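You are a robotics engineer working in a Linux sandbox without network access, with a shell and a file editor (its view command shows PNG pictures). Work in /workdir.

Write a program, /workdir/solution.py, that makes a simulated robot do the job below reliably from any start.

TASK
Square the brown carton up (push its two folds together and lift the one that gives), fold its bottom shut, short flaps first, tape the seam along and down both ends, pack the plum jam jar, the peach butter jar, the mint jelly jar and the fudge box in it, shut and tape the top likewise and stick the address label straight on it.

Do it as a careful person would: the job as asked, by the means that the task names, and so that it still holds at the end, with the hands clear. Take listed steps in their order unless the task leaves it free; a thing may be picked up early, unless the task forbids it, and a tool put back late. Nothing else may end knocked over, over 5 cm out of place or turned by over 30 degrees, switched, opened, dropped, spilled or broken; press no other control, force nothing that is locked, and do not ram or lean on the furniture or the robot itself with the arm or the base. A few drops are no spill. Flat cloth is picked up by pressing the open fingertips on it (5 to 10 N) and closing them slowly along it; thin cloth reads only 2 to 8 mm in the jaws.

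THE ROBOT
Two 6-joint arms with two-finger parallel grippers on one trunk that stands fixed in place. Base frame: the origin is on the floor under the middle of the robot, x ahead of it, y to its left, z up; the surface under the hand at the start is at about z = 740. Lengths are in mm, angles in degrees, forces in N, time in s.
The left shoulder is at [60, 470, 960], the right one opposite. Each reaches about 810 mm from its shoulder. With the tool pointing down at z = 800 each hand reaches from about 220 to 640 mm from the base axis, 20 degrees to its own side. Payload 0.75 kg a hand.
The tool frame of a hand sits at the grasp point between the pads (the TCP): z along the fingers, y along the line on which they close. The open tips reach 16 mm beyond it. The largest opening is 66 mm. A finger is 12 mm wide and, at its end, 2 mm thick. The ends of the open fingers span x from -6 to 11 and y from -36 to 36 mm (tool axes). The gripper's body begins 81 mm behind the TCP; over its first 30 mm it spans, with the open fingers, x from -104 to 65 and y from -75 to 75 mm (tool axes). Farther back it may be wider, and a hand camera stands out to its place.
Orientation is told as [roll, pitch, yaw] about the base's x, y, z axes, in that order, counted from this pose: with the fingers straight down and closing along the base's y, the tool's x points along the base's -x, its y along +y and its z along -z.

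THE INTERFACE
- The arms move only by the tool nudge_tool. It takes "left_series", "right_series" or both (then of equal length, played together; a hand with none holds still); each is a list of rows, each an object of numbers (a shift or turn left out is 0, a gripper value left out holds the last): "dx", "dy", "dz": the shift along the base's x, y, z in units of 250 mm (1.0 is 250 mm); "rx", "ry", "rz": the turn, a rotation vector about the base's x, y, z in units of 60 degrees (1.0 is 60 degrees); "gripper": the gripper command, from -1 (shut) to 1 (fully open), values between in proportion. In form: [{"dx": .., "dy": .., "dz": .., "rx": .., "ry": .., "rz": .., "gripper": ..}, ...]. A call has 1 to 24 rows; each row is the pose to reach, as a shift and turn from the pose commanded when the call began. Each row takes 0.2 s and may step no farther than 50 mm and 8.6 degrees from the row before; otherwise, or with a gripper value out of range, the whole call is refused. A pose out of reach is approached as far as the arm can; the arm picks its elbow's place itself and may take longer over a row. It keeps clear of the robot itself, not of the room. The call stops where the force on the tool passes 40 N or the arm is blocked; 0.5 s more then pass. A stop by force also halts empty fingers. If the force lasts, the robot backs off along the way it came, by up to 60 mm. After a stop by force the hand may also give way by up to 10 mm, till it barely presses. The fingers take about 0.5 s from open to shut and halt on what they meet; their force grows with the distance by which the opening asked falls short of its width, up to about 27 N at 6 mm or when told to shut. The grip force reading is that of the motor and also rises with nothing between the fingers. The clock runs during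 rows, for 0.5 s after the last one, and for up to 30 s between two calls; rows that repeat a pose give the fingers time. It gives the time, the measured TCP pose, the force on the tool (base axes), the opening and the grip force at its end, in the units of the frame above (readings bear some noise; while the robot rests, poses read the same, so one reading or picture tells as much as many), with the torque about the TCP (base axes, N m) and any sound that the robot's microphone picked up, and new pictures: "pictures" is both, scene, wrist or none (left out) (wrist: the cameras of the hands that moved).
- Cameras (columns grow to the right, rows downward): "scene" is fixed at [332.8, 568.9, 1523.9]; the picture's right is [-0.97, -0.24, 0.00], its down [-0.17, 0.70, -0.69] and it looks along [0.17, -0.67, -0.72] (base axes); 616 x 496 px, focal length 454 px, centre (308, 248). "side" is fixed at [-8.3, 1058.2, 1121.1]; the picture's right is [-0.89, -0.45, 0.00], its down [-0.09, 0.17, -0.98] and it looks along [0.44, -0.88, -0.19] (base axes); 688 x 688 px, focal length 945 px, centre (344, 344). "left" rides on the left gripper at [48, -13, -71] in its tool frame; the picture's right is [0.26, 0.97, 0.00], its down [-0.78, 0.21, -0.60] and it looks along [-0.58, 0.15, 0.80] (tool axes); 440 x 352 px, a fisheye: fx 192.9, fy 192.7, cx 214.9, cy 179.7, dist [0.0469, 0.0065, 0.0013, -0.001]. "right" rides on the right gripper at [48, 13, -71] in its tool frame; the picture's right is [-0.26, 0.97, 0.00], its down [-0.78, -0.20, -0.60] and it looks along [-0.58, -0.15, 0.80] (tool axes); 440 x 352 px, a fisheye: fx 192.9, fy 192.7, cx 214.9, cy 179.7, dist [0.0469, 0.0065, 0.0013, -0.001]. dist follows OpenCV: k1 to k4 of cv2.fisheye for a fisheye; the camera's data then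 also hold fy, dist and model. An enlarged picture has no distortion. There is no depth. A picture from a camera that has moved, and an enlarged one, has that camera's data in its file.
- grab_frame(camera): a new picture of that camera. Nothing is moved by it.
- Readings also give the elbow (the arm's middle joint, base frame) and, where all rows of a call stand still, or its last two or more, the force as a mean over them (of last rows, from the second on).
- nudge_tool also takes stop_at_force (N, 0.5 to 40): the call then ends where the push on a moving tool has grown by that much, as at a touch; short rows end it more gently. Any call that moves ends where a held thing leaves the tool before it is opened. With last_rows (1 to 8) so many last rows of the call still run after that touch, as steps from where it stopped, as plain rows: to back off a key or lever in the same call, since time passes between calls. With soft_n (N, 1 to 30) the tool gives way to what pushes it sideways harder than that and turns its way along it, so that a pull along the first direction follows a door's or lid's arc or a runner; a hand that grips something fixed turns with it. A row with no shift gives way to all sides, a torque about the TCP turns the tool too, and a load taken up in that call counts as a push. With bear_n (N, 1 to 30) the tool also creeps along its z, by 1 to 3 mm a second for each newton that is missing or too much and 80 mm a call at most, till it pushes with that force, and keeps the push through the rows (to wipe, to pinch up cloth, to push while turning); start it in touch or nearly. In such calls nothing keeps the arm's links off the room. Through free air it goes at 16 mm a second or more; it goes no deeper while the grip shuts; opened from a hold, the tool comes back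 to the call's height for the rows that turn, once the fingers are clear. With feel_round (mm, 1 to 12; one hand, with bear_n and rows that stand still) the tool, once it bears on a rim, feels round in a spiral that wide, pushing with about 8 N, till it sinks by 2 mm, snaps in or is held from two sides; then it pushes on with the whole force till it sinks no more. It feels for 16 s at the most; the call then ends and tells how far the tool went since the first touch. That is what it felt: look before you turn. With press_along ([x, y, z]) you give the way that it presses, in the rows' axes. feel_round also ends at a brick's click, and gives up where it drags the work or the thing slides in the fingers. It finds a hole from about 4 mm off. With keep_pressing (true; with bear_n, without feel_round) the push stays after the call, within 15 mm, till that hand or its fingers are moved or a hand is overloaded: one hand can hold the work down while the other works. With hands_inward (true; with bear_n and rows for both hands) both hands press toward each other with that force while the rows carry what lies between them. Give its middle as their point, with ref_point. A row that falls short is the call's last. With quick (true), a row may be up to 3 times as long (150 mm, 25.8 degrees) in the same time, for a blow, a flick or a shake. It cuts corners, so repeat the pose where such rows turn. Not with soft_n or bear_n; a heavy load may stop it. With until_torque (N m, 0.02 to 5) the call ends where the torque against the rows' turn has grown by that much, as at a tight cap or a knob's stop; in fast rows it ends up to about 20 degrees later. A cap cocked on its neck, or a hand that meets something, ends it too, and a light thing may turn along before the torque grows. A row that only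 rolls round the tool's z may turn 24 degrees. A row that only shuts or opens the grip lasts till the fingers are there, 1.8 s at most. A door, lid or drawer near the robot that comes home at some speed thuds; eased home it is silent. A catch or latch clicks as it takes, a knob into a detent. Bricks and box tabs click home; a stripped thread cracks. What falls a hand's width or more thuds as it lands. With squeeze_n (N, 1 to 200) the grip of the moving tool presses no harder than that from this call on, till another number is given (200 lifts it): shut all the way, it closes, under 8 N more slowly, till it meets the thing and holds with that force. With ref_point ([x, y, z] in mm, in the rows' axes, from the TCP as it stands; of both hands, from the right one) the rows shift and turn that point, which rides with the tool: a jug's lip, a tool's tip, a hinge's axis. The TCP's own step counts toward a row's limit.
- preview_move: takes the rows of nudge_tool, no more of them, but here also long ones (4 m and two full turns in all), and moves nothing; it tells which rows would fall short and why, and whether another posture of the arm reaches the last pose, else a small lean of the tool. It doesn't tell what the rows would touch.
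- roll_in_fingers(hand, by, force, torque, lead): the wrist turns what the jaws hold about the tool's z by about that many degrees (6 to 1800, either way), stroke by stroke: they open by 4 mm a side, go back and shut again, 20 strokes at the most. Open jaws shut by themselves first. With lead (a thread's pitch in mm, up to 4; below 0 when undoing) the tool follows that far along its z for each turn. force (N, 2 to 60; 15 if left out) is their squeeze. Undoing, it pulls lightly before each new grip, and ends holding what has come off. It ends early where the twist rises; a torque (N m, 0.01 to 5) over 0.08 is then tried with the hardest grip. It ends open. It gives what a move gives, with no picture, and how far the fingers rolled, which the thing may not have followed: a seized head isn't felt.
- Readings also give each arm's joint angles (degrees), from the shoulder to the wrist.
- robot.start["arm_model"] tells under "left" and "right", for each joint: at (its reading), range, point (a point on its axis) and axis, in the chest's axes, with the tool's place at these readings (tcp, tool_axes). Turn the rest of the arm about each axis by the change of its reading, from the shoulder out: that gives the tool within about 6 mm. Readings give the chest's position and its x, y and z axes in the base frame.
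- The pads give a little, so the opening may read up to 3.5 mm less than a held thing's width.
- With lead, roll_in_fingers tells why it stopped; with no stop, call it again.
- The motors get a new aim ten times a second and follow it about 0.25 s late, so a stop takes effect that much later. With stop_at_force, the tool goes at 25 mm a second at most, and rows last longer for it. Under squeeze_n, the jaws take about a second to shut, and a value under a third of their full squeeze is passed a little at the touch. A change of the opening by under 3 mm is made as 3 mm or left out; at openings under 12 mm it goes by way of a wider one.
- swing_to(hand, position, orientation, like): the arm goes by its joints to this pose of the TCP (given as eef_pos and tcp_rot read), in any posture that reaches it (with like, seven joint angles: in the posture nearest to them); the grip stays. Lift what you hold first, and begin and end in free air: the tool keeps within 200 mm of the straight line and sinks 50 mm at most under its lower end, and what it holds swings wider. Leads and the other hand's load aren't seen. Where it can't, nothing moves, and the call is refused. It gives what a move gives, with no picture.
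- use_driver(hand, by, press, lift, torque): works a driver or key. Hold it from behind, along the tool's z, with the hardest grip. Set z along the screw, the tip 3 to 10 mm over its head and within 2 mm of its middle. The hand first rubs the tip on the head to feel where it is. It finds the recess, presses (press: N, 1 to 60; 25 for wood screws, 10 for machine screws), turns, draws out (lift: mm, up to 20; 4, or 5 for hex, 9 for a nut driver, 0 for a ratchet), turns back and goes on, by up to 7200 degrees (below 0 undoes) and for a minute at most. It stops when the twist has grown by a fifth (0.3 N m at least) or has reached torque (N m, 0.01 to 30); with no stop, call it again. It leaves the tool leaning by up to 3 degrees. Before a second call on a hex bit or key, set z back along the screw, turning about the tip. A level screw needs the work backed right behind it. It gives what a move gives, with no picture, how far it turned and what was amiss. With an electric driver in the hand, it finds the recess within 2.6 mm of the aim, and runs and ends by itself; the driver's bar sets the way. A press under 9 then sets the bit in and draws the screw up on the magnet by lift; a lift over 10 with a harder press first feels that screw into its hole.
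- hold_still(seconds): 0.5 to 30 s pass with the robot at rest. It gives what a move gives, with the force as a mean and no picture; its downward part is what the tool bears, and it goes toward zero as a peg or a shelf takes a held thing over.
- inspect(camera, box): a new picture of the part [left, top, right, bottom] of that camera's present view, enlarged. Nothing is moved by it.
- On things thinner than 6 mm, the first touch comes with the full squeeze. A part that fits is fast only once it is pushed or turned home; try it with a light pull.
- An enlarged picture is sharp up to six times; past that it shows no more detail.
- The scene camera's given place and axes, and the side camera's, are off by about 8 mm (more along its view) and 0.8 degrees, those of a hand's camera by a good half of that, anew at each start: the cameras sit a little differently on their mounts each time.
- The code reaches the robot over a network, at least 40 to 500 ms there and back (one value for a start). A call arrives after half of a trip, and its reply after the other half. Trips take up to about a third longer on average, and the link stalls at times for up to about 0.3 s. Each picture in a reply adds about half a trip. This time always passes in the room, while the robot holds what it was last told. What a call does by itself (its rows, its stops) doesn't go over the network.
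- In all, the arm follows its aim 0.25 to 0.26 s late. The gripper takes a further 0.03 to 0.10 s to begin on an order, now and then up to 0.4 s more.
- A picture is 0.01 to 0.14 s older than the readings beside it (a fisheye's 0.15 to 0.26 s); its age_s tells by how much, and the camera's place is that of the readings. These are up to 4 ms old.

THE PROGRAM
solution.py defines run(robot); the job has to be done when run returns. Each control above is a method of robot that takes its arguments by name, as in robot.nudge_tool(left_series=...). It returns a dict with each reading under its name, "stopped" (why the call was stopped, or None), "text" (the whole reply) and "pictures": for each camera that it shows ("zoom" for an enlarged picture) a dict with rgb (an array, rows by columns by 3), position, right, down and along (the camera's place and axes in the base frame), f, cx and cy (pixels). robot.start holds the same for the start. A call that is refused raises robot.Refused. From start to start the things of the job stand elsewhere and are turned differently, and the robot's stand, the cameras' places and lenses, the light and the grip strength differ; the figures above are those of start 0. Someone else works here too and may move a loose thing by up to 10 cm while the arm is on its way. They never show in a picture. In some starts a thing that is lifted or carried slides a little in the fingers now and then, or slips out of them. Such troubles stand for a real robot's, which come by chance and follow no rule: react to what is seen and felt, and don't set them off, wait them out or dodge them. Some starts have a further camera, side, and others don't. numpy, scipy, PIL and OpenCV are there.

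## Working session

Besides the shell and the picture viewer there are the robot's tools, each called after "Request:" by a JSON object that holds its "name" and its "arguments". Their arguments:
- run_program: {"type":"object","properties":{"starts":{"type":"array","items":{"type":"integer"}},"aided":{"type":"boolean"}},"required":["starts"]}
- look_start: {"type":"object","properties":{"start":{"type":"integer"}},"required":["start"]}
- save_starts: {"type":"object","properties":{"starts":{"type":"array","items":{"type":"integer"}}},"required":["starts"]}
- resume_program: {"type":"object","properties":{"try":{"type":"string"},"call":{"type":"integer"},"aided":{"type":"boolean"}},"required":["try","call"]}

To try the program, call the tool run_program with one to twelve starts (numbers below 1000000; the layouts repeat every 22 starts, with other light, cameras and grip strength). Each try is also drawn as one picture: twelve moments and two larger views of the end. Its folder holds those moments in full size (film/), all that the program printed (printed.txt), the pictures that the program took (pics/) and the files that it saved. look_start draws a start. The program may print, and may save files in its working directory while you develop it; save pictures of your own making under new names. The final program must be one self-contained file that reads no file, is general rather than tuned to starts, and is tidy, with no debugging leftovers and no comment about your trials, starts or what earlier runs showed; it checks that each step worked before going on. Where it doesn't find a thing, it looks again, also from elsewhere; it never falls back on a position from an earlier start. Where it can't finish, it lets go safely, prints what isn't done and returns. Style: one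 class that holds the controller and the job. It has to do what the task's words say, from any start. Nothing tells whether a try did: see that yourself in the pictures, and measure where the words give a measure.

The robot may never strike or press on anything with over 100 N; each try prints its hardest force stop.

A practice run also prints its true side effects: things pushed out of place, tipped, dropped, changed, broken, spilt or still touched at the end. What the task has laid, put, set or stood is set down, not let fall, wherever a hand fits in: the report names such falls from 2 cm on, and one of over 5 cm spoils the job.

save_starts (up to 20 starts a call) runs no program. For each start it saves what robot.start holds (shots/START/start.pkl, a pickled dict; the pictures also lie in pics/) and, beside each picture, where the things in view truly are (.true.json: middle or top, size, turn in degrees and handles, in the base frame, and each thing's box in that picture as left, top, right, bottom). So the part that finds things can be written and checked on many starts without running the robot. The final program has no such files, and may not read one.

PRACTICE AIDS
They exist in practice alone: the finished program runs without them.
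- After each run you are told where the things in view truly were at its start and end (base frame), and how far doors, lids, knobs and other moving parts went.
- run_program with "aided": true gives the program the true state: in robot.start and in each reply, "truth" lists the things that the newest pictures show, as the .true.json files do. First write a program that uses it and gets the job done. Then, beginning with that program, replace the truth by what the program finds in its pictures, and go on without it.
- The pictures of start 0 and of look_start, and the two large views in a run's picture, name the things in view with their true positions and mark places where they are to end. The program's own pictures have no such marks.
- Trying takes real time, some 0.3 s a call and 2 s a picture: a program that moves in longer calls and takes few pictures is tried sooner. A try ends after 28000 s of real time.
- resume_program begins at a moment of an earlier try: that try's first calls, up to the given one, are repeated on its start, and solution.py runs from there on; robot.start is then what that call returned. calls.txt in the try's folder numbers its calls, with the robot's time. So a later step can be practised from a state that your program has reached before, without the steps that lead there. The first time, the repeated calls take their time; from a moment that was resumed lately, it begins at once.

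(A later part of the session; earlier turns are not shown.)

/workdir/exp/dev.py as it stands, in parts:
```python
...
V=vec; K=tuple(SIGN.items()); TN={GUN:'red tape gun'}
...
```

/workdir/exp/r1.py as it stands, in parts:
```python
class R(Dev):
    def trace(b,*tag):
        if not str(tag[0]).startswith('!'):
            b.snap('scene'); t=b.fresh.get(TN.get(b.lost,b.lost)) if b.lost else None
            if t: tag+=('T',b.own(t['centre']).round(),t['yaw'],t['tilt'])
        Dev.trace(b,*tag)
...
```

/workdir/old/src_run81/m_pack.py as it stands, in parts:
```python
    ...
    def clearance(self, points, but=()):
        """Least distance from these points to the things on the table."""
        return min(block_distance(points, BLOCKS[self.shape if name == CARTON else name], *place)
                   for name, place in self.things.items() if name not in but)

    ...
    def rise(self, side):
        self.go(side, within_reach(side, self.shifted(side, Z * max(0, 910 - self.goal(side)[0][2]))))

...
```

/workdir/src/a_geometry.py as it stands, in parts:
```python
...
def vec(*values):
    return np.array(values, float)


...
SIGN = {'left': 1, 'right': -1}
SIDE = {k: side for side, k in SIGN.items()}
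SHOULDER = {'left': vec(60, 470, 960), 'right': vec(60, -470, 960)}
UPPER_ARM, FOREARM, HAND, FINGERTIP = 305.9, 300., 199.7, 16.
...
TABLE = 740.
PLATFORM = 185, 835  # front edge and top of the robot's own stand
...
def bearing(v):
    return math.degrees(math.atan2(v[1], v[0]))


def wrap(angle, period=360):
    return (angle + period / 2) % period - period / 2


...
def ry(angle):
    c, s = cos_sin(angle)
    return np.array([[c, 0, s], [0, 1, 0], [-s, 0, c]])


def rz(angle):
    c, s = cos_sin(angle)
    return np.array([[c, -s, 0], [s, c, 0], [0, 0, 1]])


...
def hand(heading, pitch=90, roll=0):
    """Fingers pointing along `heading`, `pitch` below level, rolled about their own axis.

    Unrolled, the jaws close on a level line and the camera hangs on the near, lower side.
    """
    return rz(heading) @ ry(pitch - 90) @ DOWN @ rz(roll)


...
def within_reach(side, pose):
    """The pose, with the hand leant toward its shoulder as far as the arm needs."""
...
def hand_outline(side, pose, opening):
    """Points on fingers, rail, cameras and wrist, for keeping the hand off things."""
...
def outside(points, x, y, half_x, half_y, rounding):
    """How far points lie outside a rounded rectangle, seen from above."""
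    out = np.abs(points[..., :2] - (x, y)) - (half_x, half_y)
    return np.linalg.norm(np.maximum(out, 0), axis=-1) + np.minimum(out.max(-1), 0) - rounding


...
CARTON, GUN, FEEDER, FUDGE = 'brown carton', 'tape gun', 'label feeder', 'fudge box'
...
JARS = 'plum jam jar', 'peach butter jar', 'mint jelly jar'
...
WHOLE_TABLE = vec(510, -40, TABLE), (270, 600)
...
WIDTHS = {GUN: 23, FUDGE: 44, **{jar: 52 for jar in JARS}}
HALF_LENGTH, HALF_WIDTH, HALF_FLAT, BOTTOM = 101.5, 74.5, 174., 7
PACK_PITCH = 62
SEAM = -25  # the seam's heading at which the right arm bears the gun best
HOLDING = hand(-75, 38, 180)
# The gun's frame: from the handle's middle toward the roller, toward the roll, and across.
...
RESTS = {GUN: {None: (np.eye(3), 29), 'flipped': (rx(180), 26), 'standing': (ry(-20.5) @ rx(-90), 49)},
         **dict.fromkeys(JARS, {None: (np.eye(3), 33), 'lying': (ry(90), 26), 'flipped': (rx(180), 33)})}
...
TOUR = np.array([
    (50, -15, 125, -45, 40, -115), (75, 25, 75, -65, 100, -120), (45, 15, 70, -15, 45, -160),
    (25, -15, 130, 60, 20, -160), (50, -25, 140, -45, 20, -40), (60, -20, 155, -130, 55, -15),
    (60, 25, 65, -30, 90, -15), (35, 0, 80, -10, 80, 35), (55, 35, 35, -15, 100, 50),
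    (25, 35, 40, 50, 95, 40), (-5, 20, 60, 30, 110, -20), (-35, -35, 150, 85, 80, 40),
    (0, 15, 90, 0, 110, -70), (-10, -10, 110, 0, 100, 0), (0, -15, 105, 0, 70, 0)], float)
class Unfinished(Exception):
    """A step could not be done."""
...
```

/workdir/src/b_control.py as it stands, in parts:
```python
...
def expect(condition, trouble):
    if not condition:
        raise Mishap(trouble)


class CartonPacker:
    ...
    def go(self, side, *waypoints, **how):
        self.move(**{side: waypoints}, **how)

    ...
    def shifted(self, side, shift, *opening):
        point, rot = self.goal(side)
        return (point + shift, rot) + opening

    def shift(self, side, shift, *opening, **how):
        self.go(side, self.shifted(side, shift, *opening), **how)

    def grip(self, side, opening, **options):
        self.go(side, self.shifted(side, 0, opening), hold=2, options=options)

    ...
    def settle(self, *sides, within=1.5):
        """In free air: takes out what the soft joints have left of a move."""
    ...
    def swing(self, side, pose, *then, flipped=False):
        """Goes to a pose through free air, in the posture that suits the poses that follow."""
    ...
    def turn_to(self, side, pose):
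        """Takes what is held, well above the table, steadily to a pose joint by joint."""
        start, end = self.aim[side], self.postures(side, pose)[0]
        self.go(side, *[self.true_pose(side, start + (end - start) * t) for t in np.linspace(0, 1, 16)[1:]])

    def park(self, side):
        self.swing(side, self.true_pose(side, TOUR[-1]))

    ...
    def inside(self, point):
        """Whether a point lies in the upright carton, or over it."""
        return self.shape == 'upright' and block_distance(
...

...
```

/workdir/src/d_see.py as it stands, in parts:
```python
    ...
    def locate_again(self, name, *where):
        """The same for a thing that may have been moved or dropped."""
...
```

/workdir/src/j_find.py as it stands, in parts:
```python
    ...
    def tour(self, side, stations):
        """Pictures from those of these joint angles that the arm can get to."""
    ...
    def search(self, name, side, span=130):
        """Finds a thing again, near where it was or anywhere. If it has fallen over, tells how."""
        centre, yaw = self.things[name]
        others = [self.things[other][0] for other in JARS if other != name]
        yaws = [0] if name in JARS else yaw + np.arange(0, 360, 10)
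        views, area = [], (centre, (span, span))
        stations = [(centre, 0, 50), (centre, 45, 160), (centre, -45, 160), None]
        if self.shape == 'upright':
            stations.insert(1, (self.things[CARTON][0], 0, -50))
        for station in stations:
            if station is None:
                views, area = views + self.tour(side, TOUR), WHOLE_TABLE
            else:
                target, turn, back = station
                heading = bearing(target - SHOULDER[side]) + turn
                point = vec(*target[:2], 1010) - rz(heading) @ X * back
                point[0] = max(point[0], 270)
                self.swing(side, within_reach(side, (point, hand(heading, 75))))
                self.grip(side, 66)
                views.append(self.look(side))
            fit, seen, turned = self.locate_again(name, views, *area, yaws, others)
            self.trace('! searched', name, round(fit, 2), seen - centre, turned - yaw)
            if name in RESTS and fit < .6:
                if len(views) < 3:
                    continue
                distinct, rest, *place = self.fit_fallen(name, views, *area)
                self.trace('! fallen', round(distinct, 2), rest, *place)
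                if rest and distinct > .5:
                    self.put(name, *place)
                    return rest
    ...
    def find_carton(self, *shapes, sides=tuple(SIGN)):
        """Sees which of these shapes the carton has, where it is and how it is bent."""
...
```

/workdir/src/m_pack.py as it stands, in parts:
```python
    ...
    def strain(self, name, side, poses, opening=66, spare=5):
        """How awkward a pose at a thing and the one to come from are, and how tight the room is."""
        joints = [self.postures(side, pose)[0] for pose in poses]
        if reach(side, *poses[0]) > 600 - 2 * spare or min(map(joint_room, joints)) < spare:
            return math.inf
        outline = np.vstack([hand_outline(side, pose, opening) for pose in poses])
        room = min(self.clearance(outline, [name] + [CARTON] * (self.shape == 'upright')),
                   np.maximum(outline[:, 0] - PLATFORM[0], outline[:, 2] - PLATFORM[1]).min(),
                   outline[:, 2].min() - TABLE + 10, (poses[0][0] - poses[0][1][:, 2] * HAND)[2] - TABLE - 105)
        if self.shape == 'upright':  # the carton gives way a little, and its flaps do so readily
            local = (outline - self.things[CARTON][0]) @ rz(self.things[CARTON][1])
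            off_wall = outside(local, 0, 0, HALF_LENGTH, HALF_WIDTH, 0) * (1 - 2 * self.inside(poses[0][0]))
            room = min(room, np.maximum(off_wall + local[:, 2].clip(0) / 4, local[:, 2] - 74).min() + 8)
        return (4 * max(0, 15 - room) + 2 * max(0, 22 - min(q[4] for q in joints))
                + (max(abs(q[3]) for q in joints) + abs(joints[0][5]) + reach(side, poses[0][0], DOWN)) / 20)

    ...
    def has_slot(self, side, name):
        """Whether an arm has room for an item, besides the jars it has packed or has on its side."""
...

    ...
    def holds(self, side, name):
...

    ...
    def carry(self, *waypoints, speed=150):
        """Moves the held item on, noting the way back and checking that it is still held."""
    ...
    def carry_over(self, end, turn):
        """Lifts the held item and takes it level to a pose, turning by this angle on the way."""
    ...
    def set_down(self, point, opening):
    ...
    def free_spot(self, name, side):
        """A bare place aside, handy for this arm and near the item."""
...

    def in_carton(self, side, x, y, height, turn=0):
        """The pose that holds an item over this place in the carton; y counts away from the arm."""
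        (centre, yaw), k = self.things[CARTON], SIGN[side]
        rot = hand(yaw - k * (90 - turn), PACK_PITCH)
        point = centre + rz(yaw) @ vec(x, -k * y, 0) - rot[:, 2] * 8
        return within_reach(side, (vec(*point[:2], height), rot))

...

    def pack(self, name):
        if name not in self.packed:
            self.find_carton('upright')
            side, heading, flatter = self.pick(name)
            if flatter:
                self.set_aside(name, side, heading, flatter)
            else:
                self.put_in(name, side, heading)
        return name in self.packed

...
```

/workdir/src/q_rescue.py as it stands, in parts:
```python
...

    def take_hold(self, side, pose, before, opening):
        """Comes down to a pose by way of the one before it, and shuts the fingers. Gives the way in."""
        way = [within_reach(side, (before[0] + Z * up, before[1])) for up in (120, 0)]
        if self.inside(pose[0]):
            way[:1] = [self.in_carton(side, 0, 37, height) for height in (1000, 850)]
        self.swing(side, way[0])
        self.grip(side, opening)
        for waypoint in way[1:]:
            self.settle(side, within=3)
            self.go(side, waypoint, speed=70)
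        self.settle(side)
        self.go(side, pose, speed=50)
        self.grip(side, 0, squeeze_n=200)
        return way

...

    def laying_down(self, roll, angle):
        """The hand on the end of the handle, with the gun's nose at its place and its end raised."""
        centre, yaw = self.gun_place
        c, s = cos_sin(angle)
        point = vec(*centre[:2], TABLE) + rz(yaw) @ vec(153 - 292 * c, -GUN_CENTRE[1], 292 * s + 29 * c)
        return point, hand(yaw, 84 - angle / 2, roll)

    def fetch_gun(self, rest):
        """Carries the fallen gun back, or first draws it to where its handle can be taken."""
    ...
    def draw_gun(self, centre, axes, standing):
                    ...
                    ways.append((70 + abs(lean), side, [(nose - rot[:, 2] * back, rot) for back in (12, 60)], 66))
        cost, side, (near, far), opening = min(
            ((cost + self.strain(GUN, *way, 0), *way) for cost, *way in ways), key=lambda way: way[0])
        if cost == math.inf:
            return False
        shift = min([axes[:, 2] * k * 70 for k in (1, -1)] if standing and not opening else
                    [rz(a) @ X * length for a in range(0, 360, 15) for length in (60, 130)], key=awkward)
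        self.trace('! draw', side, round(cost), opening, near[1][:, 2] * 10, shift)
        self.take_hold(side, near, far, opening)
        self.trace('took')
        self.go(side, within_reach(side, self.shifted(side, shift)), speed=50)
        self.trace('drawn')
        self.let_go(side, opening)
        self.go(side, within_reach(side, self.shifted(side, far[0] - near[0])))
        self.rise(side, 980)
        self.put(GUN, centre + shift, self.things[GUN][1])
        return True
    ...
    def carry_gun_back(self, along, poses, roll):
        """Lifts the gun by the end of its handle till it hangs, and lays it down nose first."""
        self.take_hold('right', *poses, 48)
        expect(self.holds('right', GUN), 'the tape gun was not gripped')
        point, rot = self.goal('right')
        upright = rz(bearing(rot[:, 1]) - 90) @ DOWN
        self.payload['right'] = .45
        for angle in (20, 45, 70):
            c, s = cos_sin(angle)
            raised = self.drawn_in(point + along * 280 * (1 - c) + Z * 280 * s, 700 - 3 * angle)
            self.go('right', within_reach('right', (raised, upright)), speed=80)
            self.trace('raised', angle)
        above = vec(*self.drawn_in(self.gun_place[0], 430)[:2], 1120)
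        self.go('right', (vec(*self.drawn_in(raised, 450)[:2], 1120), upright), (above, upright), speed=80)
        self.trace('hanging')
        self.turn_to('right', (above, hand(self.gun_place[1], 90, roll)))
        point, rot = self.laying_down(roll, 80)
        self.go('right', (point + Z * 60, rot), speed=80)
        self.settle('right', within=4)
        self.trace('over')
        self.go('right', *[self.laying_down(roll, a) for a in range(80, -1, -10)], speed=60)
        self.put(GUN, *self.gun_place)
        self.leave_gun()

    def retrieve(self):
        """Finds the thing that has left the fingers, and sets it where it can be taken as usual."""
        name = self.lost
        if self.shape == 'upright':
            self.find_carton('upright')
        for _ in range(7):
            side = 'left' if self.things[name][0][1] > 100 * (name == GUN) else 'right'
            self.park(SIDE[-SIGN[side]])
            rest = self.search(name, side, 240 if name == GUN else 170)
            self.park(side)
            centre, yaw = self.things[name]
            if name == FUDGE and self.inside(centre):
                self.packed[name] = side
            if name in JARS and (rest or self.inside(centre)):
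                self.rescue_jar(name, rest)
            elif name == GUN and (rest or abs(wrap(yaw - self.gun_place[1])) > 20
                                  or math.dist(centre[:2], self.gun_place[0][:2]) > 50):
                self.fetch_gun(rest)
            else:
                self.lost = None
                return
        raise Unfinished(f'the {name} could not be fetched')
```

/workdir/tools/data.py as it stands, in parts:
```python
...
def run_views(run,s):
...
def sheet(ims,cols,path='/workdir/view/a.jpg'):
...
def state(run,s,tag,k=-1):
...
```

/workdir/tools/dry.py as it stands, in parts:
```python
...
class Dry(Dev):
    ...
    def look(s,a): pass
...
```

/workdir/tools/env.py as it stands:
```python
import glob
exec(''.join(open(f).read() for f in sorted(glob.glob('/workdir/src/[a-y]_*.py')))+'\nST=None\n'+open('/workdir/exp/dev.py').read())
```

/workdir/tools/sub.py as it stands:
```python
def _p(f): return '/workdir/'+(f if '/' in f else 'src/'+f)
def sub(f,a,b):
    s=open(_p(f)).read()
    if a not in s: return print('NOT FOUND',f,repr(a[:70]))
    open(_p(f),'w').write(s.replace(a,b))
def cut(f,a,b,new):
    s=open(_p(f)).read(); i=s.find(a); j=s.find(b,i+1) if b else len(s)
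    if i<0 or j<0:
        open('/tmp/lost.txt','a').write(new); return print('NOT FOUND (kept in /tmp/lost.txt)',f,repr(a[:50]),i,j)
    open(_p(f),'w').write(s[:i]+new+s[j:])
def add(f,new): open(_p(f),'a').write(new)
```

```bash
cd /workdir && cat > /tmp/e.py <<'P'
exec(open('/workdir/tools/sub.py').read())
cut('m_pack.py',"        room = min(self.clearance(outline, [name] + [CARTON]","        return (4 * max(0, 15 - room)",'''        wrist = poses[0][0] - poses[0][1][:, 2] * HAND
        room = min(self.clearance(outline, [name, CARTON]), self.clearance(outline, [name]) + 10,
                   np.maximum(outline[:, 0] - PLATFORM[0], outline[:, 2] - PLATFORM[1]).min(),
                   outline[:, 2].min() - TABLE + 10, wrist[2] - TABLE - 105)
''')
cut('m_pack.py',"    def in_carton(self","    def pack(self",'''    def in_carton(self, side, x, y, height, turn=0, pitch=PACK_PITCH):
        """The pose that holds an item over this place in the carton; y counts away from the arm."""
        (centre, yaw), k = self.things[CARTON], SIGN[side]
        rot = hand(yaw - k * (90 - turn), pitch)
        point = centre + rz(yaw) @ vec(x, -k * y, 0) - rot[:, 2] * 8
        return within_reach(side, (vec(*point[:2], height), rot))

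    def put_in(self, name, side, heading):
        """Takes the held item in at the far side, where the hand fits."""
        level = self.way_back[-1][0][2] + BOTTOM
        over, at_flaps, low = (self.in_carton(side, 0, ENTRY[name], level + up) for up in (200, 178, 48))
        self.carry_over(over, self.things[CARTON][1] - SIGN[side] * 90 - heading)
        self.carry(at_flaps, speed=60)
        self.settle(side, within=3)
        self.carry(low, speed=70)
        self.trace('in')
        self.put_in_slot(name, side, level)

    def put_in_slot(self, name, side, level, pitch=PACK_PITCH):
        """Sets a jar down in a corner, the box between them, and takes the hand out."""
        def pose(x, y, above, turn=0):
            return self.in_carton(side, x, y, level + above, turn, pitch)

        jars, entry = list(self.packed.values()).count(side), ENTRY[name]
        x, y, turn = (6 * (jars == 1), 27, 0) if name == FUDGE else (120 * jars - 60, 36, 90 * jars - 45)
        self.carry(pose(x, y, 8, turn), speed=40)
        point, rot = pose(x, y, -2, turn)
        self.set_down(point, WIDTHS[name] + 8)
        self.packed[name], self.things[name] = side, (point + rot[:, 2] * 8, bearing(rot[:, 2]))
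        self.go(side, pose(x * .8, entry, 35, turn * .8), self.in_carton(side, 0, entry, level + 55), speed=50)
        self.go(side, self.in_carton(side, 0, entry, level + 150))
        self.shift(side, vec(-40, SIGN[side] * 170, 20), 66)

''')
sub('a_geometry.py',"PACK_PITCH = 62\n","PACK_PITCH = 62\nENTRY = {FUDGE: 31, **dict.fromkeys(JARS, 37)}  # how far past the carton's middle an item goes in\n")
cut('q_rescue.py',"    def take_hold(","    def laying_down(",'''    def take_hold(self, side, way, opening):
        """Goes through the poses of a way, each time making sure of its place, and shuts the fingers."""
        self.swing(side, within_reach(side, way[0]))
        self.grip(side, opening)
        for pose in way[1:]:
            self.settle(side)
            self.go(side, pose, speed=60)
        self.grip(side, 0, squeeze_n=200)

    @staticmethod
    def from_above(side, pose, before):
        return [within_reach(side, (before[0] + Z * up, before[1])) for up in (120, 0)] + [pose]

    def seat_jar(self, name, rest):
        """Takes a jar that has dropped into the carton to its slot."""
        centre, yaw = self.things[CARTON]
        x, y, _ = (self.things[name][0] - centre) @ rz(yaw)
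        y, side = max((-k * y, side) for side, k in SIGN.items() if self.has_slot(side, name))
        if rest == 'lying' or y < -10:
            raise Unfinished(f'the {name} fell into the carton, where no hand gets at it')
        level, pitch = TABLE + BOTTOM + 60, np.interp(y, (0, 28), (78, PACK_PITCH))
        way = [self.in_carton(side, 0, ENTRY[name], level + up) for up in (190, 45)]
        way += [self.in_carton(side, x, y, level + up, np.interp(x, (-60, 60), (-45, 45)), pitch)
                for up in (42, 0)]
        self.trace('! seat', side, round(x), round(y))
        self.take_hold(side, way, 64)
        expect(self.holds(side, name), f'the {name} was not gripped')
        self.payload[side], self.held, self.way_back = .2, (name, side), [way[-1]]
        self.carry(self.shifted(side, Z * 8), speed=40)
        self.put_in_slot(name, side, level, pitch)

    def rescue_jar(self, name, rest):
        """Takes a jar that has fallen over and stands it up at a free spot.

        One that the hand can't take from the lid's end is first laid down with its lid nearer.
        """
        def poses(centre, axes, pitch, roll):
            rot = axes @ hand(0, pitch, roll)
            point = centre + axes[:, 2] * 12 - rot[:, 2] * 8
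            return (point, rot), (point - 45 * rot[:, 2], rot)

        def best(side, options):
            return min(((self.strain(name, side, way), way) for way in options), key=lambda way: way[0])

        (centre, yaw), ways = self.things[name], []
        for side in filter(lambda side: self.has_slot(side, name), SIGN):
            spot = self.free_spot(name, side)
            inward = bearing(SHOULDER[side] - spot)
            for hold in itertools.product((-55, -40, -20, 0, 24, 32, 40, 50, 62, 76, 90), (0, 180)):
                upright = hold[0] > 0
                cost, take = best(side, [poses(centre, rz(yaw) @ RESTS[name][rest][0] @ rz(a), *hold)
                                         for a in range(0, 360, 15)])
                more, put = best(side, [poses(spot + Z * 33, rz(a), *hold) for a in range(0, 360, 15)]
                                 if upright else
                                 [poses(spot + Z * 26, rz(inward + a) @ ry(90) @ rz(over), *hold)
                                  for a in range(-90, 91, 30) for over in (0, 180)])
                ways.append((cost + more + 50 * (not upright), side, spot, take, put[0]))
        cost, side, spot, take, (point, rot) = min(ways, key=lambda way: way[0])
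        self.trace('! rescue', side, cost, take[0][1][:, 2] * 10, take[0][1][:, 0] * 10, rot[:, 2], spot)
        if cost > 240:
            raise Unfinished(f'the {name} fell where no hand gets at it')
        self.take_hold(side, self.from_above(side, *take), 66)
        expect(self.holds(side, name), f'the {name} was not gripped')
        self.payload[side], self.held, self.way_back = .2, (name, side), [take[0]]
        self.carry(self.shifted(side, Z * 200 + (take[1][0] - take[0][0]) * (1, 1, 0)), speed=80)
        self.turn_to(side, within_reach(side, (point + Z * 200, rot)))
        self.way_back = [(point, rot)]
        self.put(name, spot, 0)
        self.carry((point + Z * 15, rot), speed=80)
        self.set_down(point - Z, 66)
        self.go(side, (point - 45 * rot[:, 2], rot), speed=60)
        self.rise(side)

''')
sub('q_rescue.py',"self.take_hold(side, near, far, opening)","self.take_hold(side, self.from_above(side, near, far), opening)")
sub('q_rescue.py',"self.take_hold('right', *poses, 48)","self.take_hold('right', self.from_above('right', *poses), 48)")
cut('q_rescue.py',"    def retrieve(self)",None,'''    def retrieve(self):
        """Finds the thing that has left the fingers, and sets it where it can be taken as usual."""
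        name = self.lost
        if self.shape == 'upright':
            self.find_carton('upright')
        for _ in range(7):
            side = 'left' if self.things[name][0][1] > 100 * (name == GUN) else 'right'
            self.park(SIDE[-SIGN[side]])
            rest = self.search(name, side, 240 if name == GUN else 170)
            self.park(side)
            centre, yaw = self.things[name]
            if name == GUN and (rest or abs(wrap(yaw - self.gun_place[1])) > 20
                                or math.dist(centre[:2], self.gun_place[0][:2]) > 50):
                self.fetch_gun(rest)
                continue
            if name in JARS and self.inside(centre):
                self.seat_jar(name, rest)
            elif name == FUDGE and self.inside(centre):
                self.packed[name] = side
            elif rest:
                self.rescue_jar(name, rest)
                continue
            self.lost = None
            return
        raise Unfinished(f'the {name} could not be fetched')
''')
cut('j_find.py',"        stations = [(centre, 0, 50)","            self.trace('! searched'",'''        stations = [(centre, 0, 50, 75), (centre, 45, 160, 75), (centre, -45, 160, 75), None]
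        if self.shape == 'upright':
            stations.insert(1 - self.inside(centre), (self.things[CARTON][0], 0, 0, 90))
        for station in stations:
            if station is None:
                views, area = views + self.tour(side, TOUR), WHOLE_TABLE
            else:
                target, turn, back, pitch = station
                heading = bearing(target - SHOULDER[side]) + turn
                point = vec(*target[:2], 1010 if back else 975) - rz(heading) @ X * back
                point[0] = max(point[0], 270)
                self.swing(side, within_reach(side, (point, hand(heading, pitch))))
                self.grip(side, 66)
                views.append(self.look(side))
            fit, seen, turned = max((self.locate_again(name, some, *area, yaws, others)
                                     for some in (views, views[-1:])), key=lambda find: find[0])
''')
P
python3 /tmp/e.py; ./rs 107/212:lostpeac 107/216:lostpeac 107/217:lostpeac 107/215:lostplum 107/213:lostfudg 107/210:lostplum 107/218:lostplum+-1
```

```text
212:lostpeac 516; 216:lostpeac 382; 217:lostpeac 458; 215:lostplum 368; 213:lostfudg 737; 210:lostplum 368; 218:lostplum 524; 
```

Request:
{"name": "resume_program", "arguments": {"try": "107_start212", "call": 516, "aided": true}}

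```text
start 212: the program ran to its end; ended at 838 s after 37 calls; force stops 0; side effects: none; picture: runs/119_start212/film.png
truly, at the start (base frame, mm): brown carton middle [386.0, 21.0, 742.0], turned 20.0 degrees; plum jam jar middle [642.0, 171.0, 773.0], turned -117.0 degrees; brown carton inside top [400.0, -19.0, 816.0], turned 20.0 degrees; peach butter jar middle [588.0, 284.0, 773.0], turned 141.0 degrees; mint jelly jar middle [664.0, -423.0, 773.0], turned -89.0 degrees; fudge box middle [474.0, -163.0, 760.0], turned 59.0 degrees; address label middle [354.0, 247.0, 815.0], turned -72.0 degrees; label feeder middle [379.0, 255.0, 777.0], turned -72.0 degrees; brown carton left top flap middle [332.0, 88.0, 748.0], turned to 0.0 degrees (shut 90.0, open 0.0); brown carton front top flap middle [357.0, 101.0, 742.0], turned to 0.0 degrees (shut 90.0, open 0.0); brown carton left bottom flap middle [387.0, -65.0, 748.0], turned to 0.0 degrees (shut 90.0, open 0.0); brown carton left wall middle [360.0, 11.0, 748.0], turned to 2.0 degrees (shut 90.0, open 0.0); brown carton back top flap middle [493.0, 150.0, 751.0], turned to 0.0 degrees (shut 90.0, open 0.0); brown carton front bottom flap middle [415.0, -59.0, 742.0], turned to 0.0 degrees (shut 90.0, open 0.0); brown carton right top flap middle [521.0, 155.0, 744.0], turned to -0.0 degrees (shut 90.0, open 0.0); brown carton back wall middle [522.0, 70.0, 751.0], turned to 178.0 degrees (shut 90.0, open 0.0)
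truly, at the end (base frame, mm): brown carton middle [378.0, -97.0, 790.0], turned 156.0 degrees; plum jam jar middle [339.0, -43.0, 780.0], turned 97.0 degrees; brown carton inside top [408.0, -29.0, 748.0], turned 156.0 degrees; peach butter jar middle [447.0, -84.0, 780.0], turned 85.0 degrees; mint jelly jar middle [664.0, -423.0, 773.0], turned -89.0 degrees; fudge box middle [605.0, -537.0, 760.0], turned 15.0 degrees; address label middle [354.0, 247.0, 815.0], turned -72.0 degrees; brown carton front top flap middle [377.0, -98.0, 875.0], turned to -1.3 degrees (shut 90.0, open 0.0); brown carton right top flap middle [313.0, 14.0, 871.0], turned to 0.0 degrees (shut 90.0, open 0.0); brown carton back top flap middle [433.0, 40.0, 875.0], turned to 0.8 degrees (shut 90.0, open 0.0); brown carton left top flap middle [498.0, -70.0, 871.0], turned to 0.2 degrees (shut 90.0, open 0.0); brown carton right wall middle [313.0, 14.0, 790.0], turned to 87.4 degrees (shut 90.0, open 0.0); brown carton back wall middle [433.0, 41.0, 790.0], turned to 92.6 degrees (shut 90.0, open 0.0); label feeder middle [379.0, 255.0, 777.0], turned -72.0 degrees; brown carton right bottom flap middle [347.0, 0.0, 746.0], turned to 89.7 degrees (shut 90.0, open 0.0); brown carton left wall middle [498.0, -70.0, 790.0], turned to 87.4 degrees (shut 90.0, open 0.0)
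truly, parts that move: brown carton left top flap turns from 90 (shut) to 0 (open) degrees: 0 at the start, 0 to 0.2 on the way, 0.2 at the end; brown carton front top flap turns from 90 (shut) to 0 (open) degrees: 0 at the start, -1.3 to 0 on the way, -1.3 at the end; brown carton left bottom flap turns from 90 (shut) to 0 (open) degrees: 0 at the start, 0 to 89.7 on the way, 89.7 at the end; brown carton left wall turns from 90 (shut) to 0 (open) degrees: 2 at the start, 2 to 87.4 on the way, 87.4 at the end; brown carton back top flap turns from 90 (shut) to 0 (open) degrees: 0 at the start, 0 to 0.8 on the way, 0.8 at the end; brown carton front bottom flap turns from 90 (shut) to 0 (open) degrees: 0 at the start, 0 to 89.9 on the way, 89.9 at the end; brown carton right top flap turns from 90 (shut) to 0 (open) degrees: -0 at the start, -0 to -0 on the way, 0 at the end; brown carton back wall turns from 90 (shut) to 0 (open) degrees: 178 at the start, 92.6 to 178 on the way, 92.6 at the end
```

Request:
{"name": "resume_program", "arguments": {"try": "107_start217", "call": 458, "aided": true}}

```text
start 217: the program ran to its end; ended at 955 s after 99 calls; force stops 0; side effects: parcel peach was dropped, not set down; picture: runs/120_start217/film.png
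truly, at the start (base frame, mm): brown carton middle [401.0, 107.0, 742.0], turned -75.0 degrees; plum jam jar middle [608.0, 142.0, 773.0], turned 15.0 degrees; brown carton inside top [361.0, 96.0, 816.0], turned -75.0 degrees; peach butter jar middle [497.0, 286.0, 773.0], turned -42.0 degrees; mint jelly jar middle [686.0, -239.0, 773.0], turned 56.0 degrees; fudge box middle [423.0, -390.0, 760.0], turned 13.0 degrees; address label middle [453.0, 482.0, 815.0], turned -127.0 degrees; brown carton left wall middle [394.0, 134.0, 748.0], turned to 2.0 degrees (shut 90.0, open 0.0); brown carton left top flap middle [473.0, 155.0, 748.0], turned to 0.0 degrees (shut 90.0, open 0.0); brown carton left bottom flap middle [316.0, 113.0, 748.0], turned to 0.0 degrees (shut 90.0, open 0.0); brown carton front top flap middle [484.0, 129.0, 742.0], turned to 0.0 degrees (shut 90.0, open 0.0); brown carton front bottom flap middle [319.0, 85.0, 742.0], turned to 0.0 degrees (shut 90.0, open 0.0); brown carton back bottom flap middle [357.0, -55.0, 751.0], turned to 0.0 degrees (shut 90.0, open 0.0); label feeder middle [473.0, 466.0, 777.0], turned -127.0 degrees; brown carton back wall middle [439.0, -33.0, 751.0], turned to 178.0 degrees (shut 90.0, open 0.0); red tape gun middle [439.0, -213.0, 769.0], turned 6.0 degrees
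truly, at the end (base frame, mm): brown carton middle [380.0, -87.0, 790.0], turned 157.0 degrees; plum jam jar middle [340.0, -28.0, 781.0], turned -134.0 degrees; brown carton inside top [409.0, -18.0, 749.0], turned 157.0 degrees; peach butter jar middle [439.0, -80.0, 773.0], turned -109.0 degrees; mint jelly jar middle [686.0, -239.0, 773.0], turned 56.0 degrees; fudge box middle [423.0, -390.0, 760.0], turned 13.0 degrees; address label middle [453.0, 482.0, 815.0], turned -127.0 degrees; label feeder middle [473.0, 466.0, 777.0], turned -127.0 degrees; red tape gun middle [441.0, -210.0, 769.0], turned 6.0 degrees; brown carton front top flap middle [380.0, -88.0, 875.0], turned to -0.3 degrees (shut 90.0, open 0.0)
truly, parts that move: brown carton left wall turns from 90 (shut) to 0 (open) degrees: 2 at the start, 2 to 88 on the way, 88 at the end; brown carton left top flap turns from 90 (shut) to 0 (open) degrees: 0 at the start, 0 to 0.1 on the way, 0.1 at the end; brown carton left bottom flap turns from 90 (shut) to 0 (open) degrees: 0 at the start, 0 to 97.4 on the way, 90 at the end; brown carton front top flap turns from 90 (shut) to 0 (open) degrees: 0 at the start, -0.3 to 0 on the way, -0.3 at the end; brown carton front bottom flap turns from 90 (shut) to 0 (open) degrees: 0 at the start, 0 to 89.4 on the way, 89.4 at the end; brown carton back bottom flap turns from 90 (shut) to 0 (open) degrees: 0 at the start, 0 to 90.4 on the way, 90.3 at the end; brown carton back wall turns from 90 (shut) to 0 (open) degrees: 178 at the start, 92 to 178 on the way, 92 at the end; brown carton back top flap turns from 90 (shut) to 0 (open) degrees: -0.5 at the start, -0.5 to -0.5 on the way, -0.5 at the end
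```

Request:
{"name": "resume_program", "arguments": {"try": "107_start216", "call": 382, "aided": true}}

```text
start 216: the program ran to its end; ended at 600 s after 14 calls; force stops 0; side effects: parcel peach was dropped, not set down; picture: runs/121_start216/film.png
truly, at the start (base frame, mm): brown carton middle [369.0, -97.0, 742.0], turned -62.0 degrees; plum jam jar middle [616.0, -104.0, 773.0], turned -114.0 degrees; brown carton inside top [332.0, -117.0, 816.0], turned -62.0 degrees; peach butter jar middle [512.0, 355.0, 773.0], turned 9.0 degrees; mint jelly jar middle [433.0, -595.0, 773.0], turned 84.0 degrees; fudge box middle [649.0, -278.0, 760.0], turned 35.0 degrees; address label middle [453.0, 209.0, 815.0], turned -119.0 degrees; label feeder middle [476.0, 196.0, 777.0], turned -119.0 degrees; brown carton left top flap middle [428.0, -35.0, 748.0], turned to 0.0 degrees (shut 90.0, open 0.0); brown carton left wall middle [356.0, -73.0, 748.0], turned to 2.0 degrees (shut 90.0, open 0.0); brown carton back bottom flap middle [363.0, -265.0, 751.0], turned to 0.0 degrees (shut 90.0, open 0.0); brown carton front top flap middle [444.0, -57.0, 742.0], turned to 0.0 degrees (shut 90.0, open 0.0); brown carton back wall middle [438.0, -225.0, 751.0], turned to 178.0 degrees (shut 90.0, open 0.0); red tape gun middle [439.0, -413.0, 769.0], turned 6.0 degrees; brown carton left bottom flap middle [285.0, -111.0, 748.0], turned to 0.0 degrees (shut 90.0, open 0.0); brown carton back top flap middle [513.0, -185.0, 751.0], turned to 0.0 degrees (shut 90.0, open 0.0)
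truly, at the end (base frame, mm): brown carton middle [380.0, -112.0, 790.0], turned 158.0 degrees; plum jam jar middle [363.0, 20.0, 780.0], turned -64.0 degrees; brown carton inside top [409.0, -43.0, 748.0], turned 158.0 degrees; peach butter jar middle [411.0, -29.0, 777.0], turned -107.0 degrees; mint jelly jar middle [433.0, -595.0, 773.0], turned 84.0 degrees; fudge box middle [649.0, -278.0, 760.0], turned 35.0 degrees; address label middle [453.0, 217.0, 815.0], turned -124.0 degrees; red tape gun middle [436.0, -412.0, 769.0], turned 3.0 degrees; label feeder middle [475.0, 203.0, 777.0], turned -124.0 degrees; brown carton front top flap middle [380.0, -112.0, 875.0], turned to 0.3 degrees (shut 90.0, open 0.0); brown carton left top flap middle [501.0, -81.0, 871.0], turned to 0.1 degrees (shut 90.0, open 0.0)
truly, parts that move: brown carton left top flap turns from 90 (shut) to 0 (open) degrees: 0 at the start, 0 to 0.1 on the way, 0.1 at the end; brown carton left wall turns from 90 (shut) to 0 (open) degrees: 2 at the start, 2 to 88.4 on the way, 88.4 at the end; brown carton back bottom flap turns from 90 (shut) to 0 (open) degrees: 0 at the start, 0 to 90 on the way, 90 at the end; brown carton front top flap turns from 90 (shut) to 0 (open) degrees: 0 at the start, 0 to 0.3 on the way, 0.3 at the end; brown carton back wall turns from 90 (shut) to 0 (open) degrees: 178 at the start, 91.6 to 178 on the way, 91.6 at the end; brown carton left bottom flap turns from 90 (shut) to 0 (open) degrees: 0 at the start, 0 to 93.5 on the way, 93.5 at the end; brown carton back top flap turns from 90 (shut) to 0 (open) degrees: 0 at the start, 0 to 0.5 on the way, 0.5 at the end; brown carton right top flap turns from 90 (shut) to 0 (open) degrees: -0 at the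 start, -0 to -0 on the way, -0 at the end
```

```bash
cd /workdir; for r in 119_start212 120_start217 121_start216; do echo "## $r"; grep -v 'hardest press\|^err\|! seen' runs/$r/log.txt | sed 's/| [lr] e.*//' | cut -c1-130 | head -16; done
```

```text
## 119_start212
! carton upright [406.1 -29.4 -24. -1.7] [ 4. -3. 1. 2.] 0.84
! searched peach butter jar 0.68 [-14. 10. -20.5] 0
! seat left 8 38
down T [447. -87. 782.] 86.0 5 
! carton upright [406.1 -30.6 -24.5 -1.8] [ 4. -4. 1. 2.] 0.84
END (436.6666666666667, -316.6666666666667) [447.0, -84.0, 780.0] 85.0 0
## 120_start217
! carton upright [412.2 -14.9 -22.4 -0.3] [ 3. -2. 1. -1.] 0.83
! searched peach butter jar 0.75 [ 1. 1. -163.2] 0
! seat left 2 37
! MISHAP the peach butter jar was not gripped
! carton upright [412.7 -15.3 -22.2 -0.3] [ 3. -1. 1. -0.] 0.86
! searched peach butter jar 0.37 [ 33. -17. 0.] 0
! searched peach butter jar 0.36 [ 33. -17. 0.] 0
! searched peach butter jar 0.35 [ 33. -17. 0.] 0
! fallen 0.13 lying [ 511.5 -197.7 766. ] 6.2804447203645
! searched peach butter jar 0.35 [ 32. -16. 0.] 0
! fallen 0.2 flipped [ 461.1 -178. 773. ] -17.265469812937
! searched peach butter jar 0.41 [ 4.3 -349.1 0. ] 0
! fallen 0.07 None [ 464.7 -102. 780. ] -5.308661067749881
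FAILED Unfinished('the peach butter jar was not found again') shape=='upright' and b.find_carton('upright'); b.snap('scene'); log(
## 121_start216
! carton upright [407. -40.6 -22.3 -0.4] [ 4. -2. -2. 4.] 0.8
! searched peach butter jar 0.74 [ 11. 14. -181.6] 0
FAILED Unfinished('the peach butter jar fell into the carton, where no hand gets at it') p('scene'); log('END',home,*[b.truth[TN.g
```

```bash
cd /workdir && cat > /tmp/v.py <<'P'
exec(open('/workdir/tools/env.py').read()); exec(open('/workdir/tools/data.py').read())
b,vs=run_views(120,217); vs=[v for v in vs if v['by']=='search']
for v in vs[:3]:
    print({k[:22]:(x['centre'],x.get('tilt'),x.get('now')) for k,x in v['truth'].items() if 'jar' in k or 'bottom' in k})
ims=[cv2.resize(v['rgb'][:220,110:385],(440,352)) for v in vs[:2]]
b,vs=run_views(121,216); ims+=[cv2.resize(v['rgb'][:220,110:385],(440,352)) for v in vs if v['by']=='search'][:1]
sheet(ims,3)
P
python3 /tmp/v.py; sed -n '/^45[89]\|^4[67][0-9]\|^48[0-9]/p' runs/120_start217/calls.txt | tr '\n' ';'
```

```text
{'plum jam jar': ([347.0, -27.0, 781.0], 1, None), 'peach butter jar': ([396.0, -52.0, 776.0], 0, None), 'mint jelly jar': ([686.0, -239.0, 773.0], 0, None), 'brown carton left bott': ([466.0, -44.0, 751.0], None, 97.4), 'brown carton back bott': ([419.0, 18.0, 743.0], None, 90.4)}
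{'plum jam jar': ([340.0, -28.0, 781.0], 1, None), 'peach butter jar': ([439.0, -80.0, 773.0], 90, None), 'mint jelly jar': ([686.0, -239.0, 773.0], 0, None), 'brown carton back bott': ([419.0, 18.0, 743.0], None, 90.3), 'brown carton front bot': ([395.0, -53.0, 742.0], None, 89.4)}
{'plum jam jar': ([340.0, -28.0, 781.0], 1, None), 'peach butter jar': ([439.0, -80.0, 773.0], 90, None), 'mint jelly jar': ([686.0, -239.0, 773.0], 0, None), 'brown carton front bot': ([395.0, -53.0, 742.0], None, 89.4), 'brown carton right bot': ([347.0, 9.0, 746.0], None, 90.0)}
458 794.0 s nudge_tool;459 795.9 s swing_to;460 797.1 s swing_to;461 798.1 s nudge_tool;462 799.4 s hold_still;463 799.6 s grab_frame;464 801.1 s hold_still;465 801.4 s grab_frame;466 804.7 s swing_to;467 806.8 s swing_to;468 808.2 s nudge_tool;469 809.5 s hold_still;470 809.8 s grab_frame;471 812.4 s swing_to;472 814.7 s swing_to;473 816.1 s nudge_tool;474 819.2 s nudge_tool;475 820.3 s nudge_tool;476 821.3 s nudge_tool;477 822.9 s nudge_tool;478 829.1 s nudge_tool;479 829.4 s grab_frame;480 830.7 s nudge_tool;481 832.3 s nudge_tool;482 834.7 s nudge_tool;483 836.7 s nudge_tool;484 837.7 s nudge_tool;485 839.1 s nudge_tool;486 840.7 s nudge_tool;487 842.3 s nudge_tool;488 844.2 s swing_to;489 846.3 s swing_to;
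```

View /workdir/view/a.jpg

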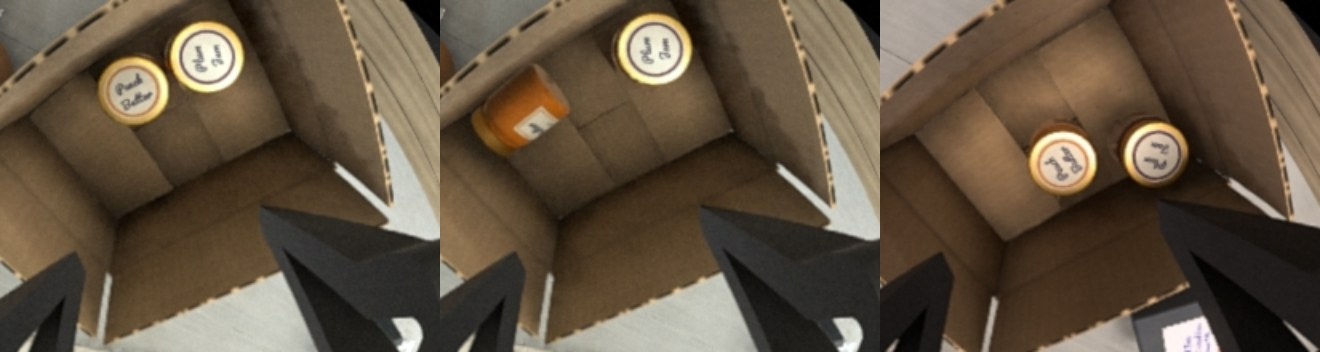

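```bash
cd /workdir && cat > /tmp/e.py <<'P'
exec(open('/workdir/tools/sub.py').read())
cut('q_rescue.py',"    def seat_jar(","        self.take_hold(side, way, 64)",'''    def seat_jar(self, name, rest):
        """Takes a jar that has dropped into the carton to its slot, with the hand set to fit in."""
        def room(side, turn, pitch):
            outline = hand_outline(side, self.in_carton(side, x, -SIGN[side] * y, level, turn, pitch), 64)
            local = (outline - centre) @ rz(yaw)
            off_walls = local[:, 2].clip(0) / 2 - outside(local, 0, 0, HALF_LENGTH, HALF_WIDTH, 0)
            return min(8, self.clearance(outline, [name, CARTON]), np.maximum(off_walls, local[:, 2] - 74).min())

        (centre, yaw), level = self.things[CARTON], TABLE + BOTTOM + 60
        x, y, _ = (self.things[name][0] - centre) @ rz(yaw)
        side, turn, pitch = max(
            itertools.product([side for side in SIGN if self.has_slot(side, name)], range(-45, 46, 15),
                              (PACK_PITCH, 70, 78)), key=lambda way: room(*way) - abs(way[1]) / 45 - way[2] / 8)
        if rest == 'lying' or room(side, turn, pitch) < -15:
            raise Unfinished(f'the {name} fell into the carton, where no hand gets at it')
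        way = [self.in_carton(side, 0, ENTRY[name], level + up) for up in (190, 45)]
        way += [self.in_carton(side, x, -SIGN[side] * y, level + up, turn, pitch) for up in (42, 0)]
        self.trace('! seat', side, round(x), round(y), turn, pitch, room(side, turn, pitch))
''')
P
python3 /tmp/e.py; cat > /tmp/v.py <<'P'
exec(open('/workdir/tools/env.py').read()); exec(open('/workdir/tools/data.py').read())
b=state(107,217,'lostpeac',0); name=JARS[1]; b.things[CARTON]=V(412.2,-14.7,840),-22.5
b.take_hold=lambda *a:1/0
for x,y in ((2,-37),(10,-37),(40,-40),(70,-45),(0,-15),(0,0),(10,14),(0,30),(50,0),(-50,20)):
    b.put(name,b.things[CARTON][0]+rz(-22.5)@V(x,y,-34),0)
    try: b.seat_jar(name,None)
    except ZeroDivisionError: pass
    except Unfinished as e: print(x,y,e)
P
python3 /tmp/v.py; ./rs 107/212:lostpeac 107/216:lostpeac 107/217:lostpeac 107/215:lostplum 107/213:lostfudg 107/210:lostplum 107/218:lostplum+-1
```

```text
! seat left 2 -37 30 70 7.146009299545881
! seat left 10 -37 -15 62 8
! seat left 40 -40 0 62 8
! seat left 70 -45 45 62 -5.045548096134965
! seat left 0 -15 -15 78 7.85644614546581
! seat left 0 0 15 78 8
! seat right 10 14 45 62 8
! seat right 0 30 0 62 8
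! seat right 50 0 45 70 7.346359061122342
! seat right -50 20 -45 70 6.816495002165517
212:lostpeac 516; 216:lostpeac 382; 217:lostpeac 458; 215:lostplum 368; 213:lostfudg 737; 210:lostplum 368; 218:lostplum 524; 
```

Request:
{"name": "resume_program", "arguments": {"try": "107_start217", "call": 458, "aided": true}}

```text
start 217: the program ran to its end; ended at 853 s after 39 calls; force stops 0; side effects: parcel peach was dropped, not set down; picture: runs/122_start217/film.png
truly, at the start (base frame, mm): brown carton middle [401.0, 107.0, 742.0], turned -75.0 degrees; plum jam jar middle [608.0, 142.0, 773.0], turned 15.0 degrees; brown carton inside top [361.0, 96.0, 816.0], turned -75.0 degrees; peach butter jar middle [497.0, 286.0, 773.0], turned -42.0 degrees; mint jelly jar middle [686.0, -239.0, 773.0], turned 56.0 degrees; fudge box middle [423.0, -390.0, 760.0], turned 13.0 degrees; address label middle [453.0, 482.0, 815.0], turned -127.0 degrees; brown carton left wall middle [394.0, 134.0, 748.0], turned to 2.0 degrees (shut 90.0, open 0.0); brown carton left top flap middle [473.0, 155.0, 748.0], turned to 0.0 degrees (shut 90.0, open 0.0); brown carton left bottom flap middle [316.0, 113.0, 748.0], turned to 0.0 degrees (shut 90.0, open 0.0); brown carton front top flap middle [484.0, 129.0, 742.0], turned to 0.0 degrees (shut 90.0, open 0.0); brown carton front bottom flap middle [319.0, 85.0, 742.0], turned to 0.0 degrees (shut 90.0, open 0.0); brown carton back bottom flap middle [357.0, -55.0, 751.0], turned to 0.0 degrees (shut 90.0, open 0.0); label feeder middle [473.0, 466.0, 777.0], turned -127.0 degrees; brown carton back wall middle [439.0, -33.0, 751.0], turned to 178.0 degrees (shut 90.0, open 0.0); red tape gun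 middle [439.0, -213.0, 769.0], turned 6.0 degrees
truly, at the end (base frame, mm): brown carton middle [427.0, -110.0, 790.0], turned 163.0 degrees; plum jam jar middle [383.0, -42.0, 781.0], turned -125.0 degrees; peach butter jar middle [441.0, -71.0, 776.0], turned 164.0 degrees; mint jelly jar middle [686.0, -239.0, 773.0], turned 56.0 degrees; fudge box middle [423.0, -390.0, 760.0], turned 13.0 degrees; address label middle [453.0, 482.0, 815.0], turned -127.0 degrees; brown carton front top flap middle [427.0, -111.0, 875.0], turned to -0.3 degrees (shut 90.0, open 0.0); brown carton right top flap middle [348.0, -9.0, 872.0], turned to -1.5 degrees (shut 90.0, open 0.0); brown carton back top flap middle [466.0, 34.0, 876.0], turned to -1.4 degrees (shut 90.0, open 0.0); brown carton left top flap middle [544.0, -69.0, 872.0], turned to 0.1 degrees (shut 90.0, open 0.0); brown carton right wall middle [350.0, -8.0, 791.0], turned to 88.0 degrees (shut 90.0, open 0.0); brown carton back wall middle [466.0, 33.0, 791.0], turned to 92.0 degrees (shut 90.0, open 0.0); red tape gun middle [441.0, -210.0, 769.0], turned 6.0 degrees; brown carton right bottom flap middle [385.0, -18.0, 746.0], turned to 90.0 degrees (shut 90.0, open 0.0); brown carton front bottom flap middle [438.0, -74.0, 742.0], turned to 89.4 degrees (shut 90.0, open 0.0); brown carton left wall middle [544.0, -68.0, 791.0], turned to 88.0 degrees (shut 90.0, open 0.0)
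truly, parts that move: brown carton left wall turns from 90 (shut) to 0 (open) degrees: 2 at the start, 2 to 88 on the way, 88 at the end; brown carton left top flap turns from 90 (shut) to 0 (open) degrees: 0 at the start, 0 to 0.1 on the way, 0.1 at the end; brown carton left bottom flap turns from 90 (shut) to 0 (open) degrees: 0 at the start, 0 to 97.4 on the way, 94.7 at the end; brown carton front top flap turns from 90 (shut) to 0 (open) degrees: 0 at the start, -0.3 to 0 on the way, -0.3 at the end; brown carton front bottom flap turns from 90 (shut) to 0 (open) degrees: 0 at the start, 0 to 89.4 on the way, 89.4 at the end; brown carton back bottom flap turns from 90 (shut) to 0 (open) degrees: 0 at the start, 0 to 90.4 on the way, 90.3 at the end; brown carton back wall turns from 90 (shut) to 0 (open) degrees: 178 at the start, 92 to 178 on the way, 92 at the end; brown carton back top flap turns from 90 (shut) to 0 (open) degrees: -0.5 at the start, -1.4 to -0.5 on the way, -1.4 at the end
```

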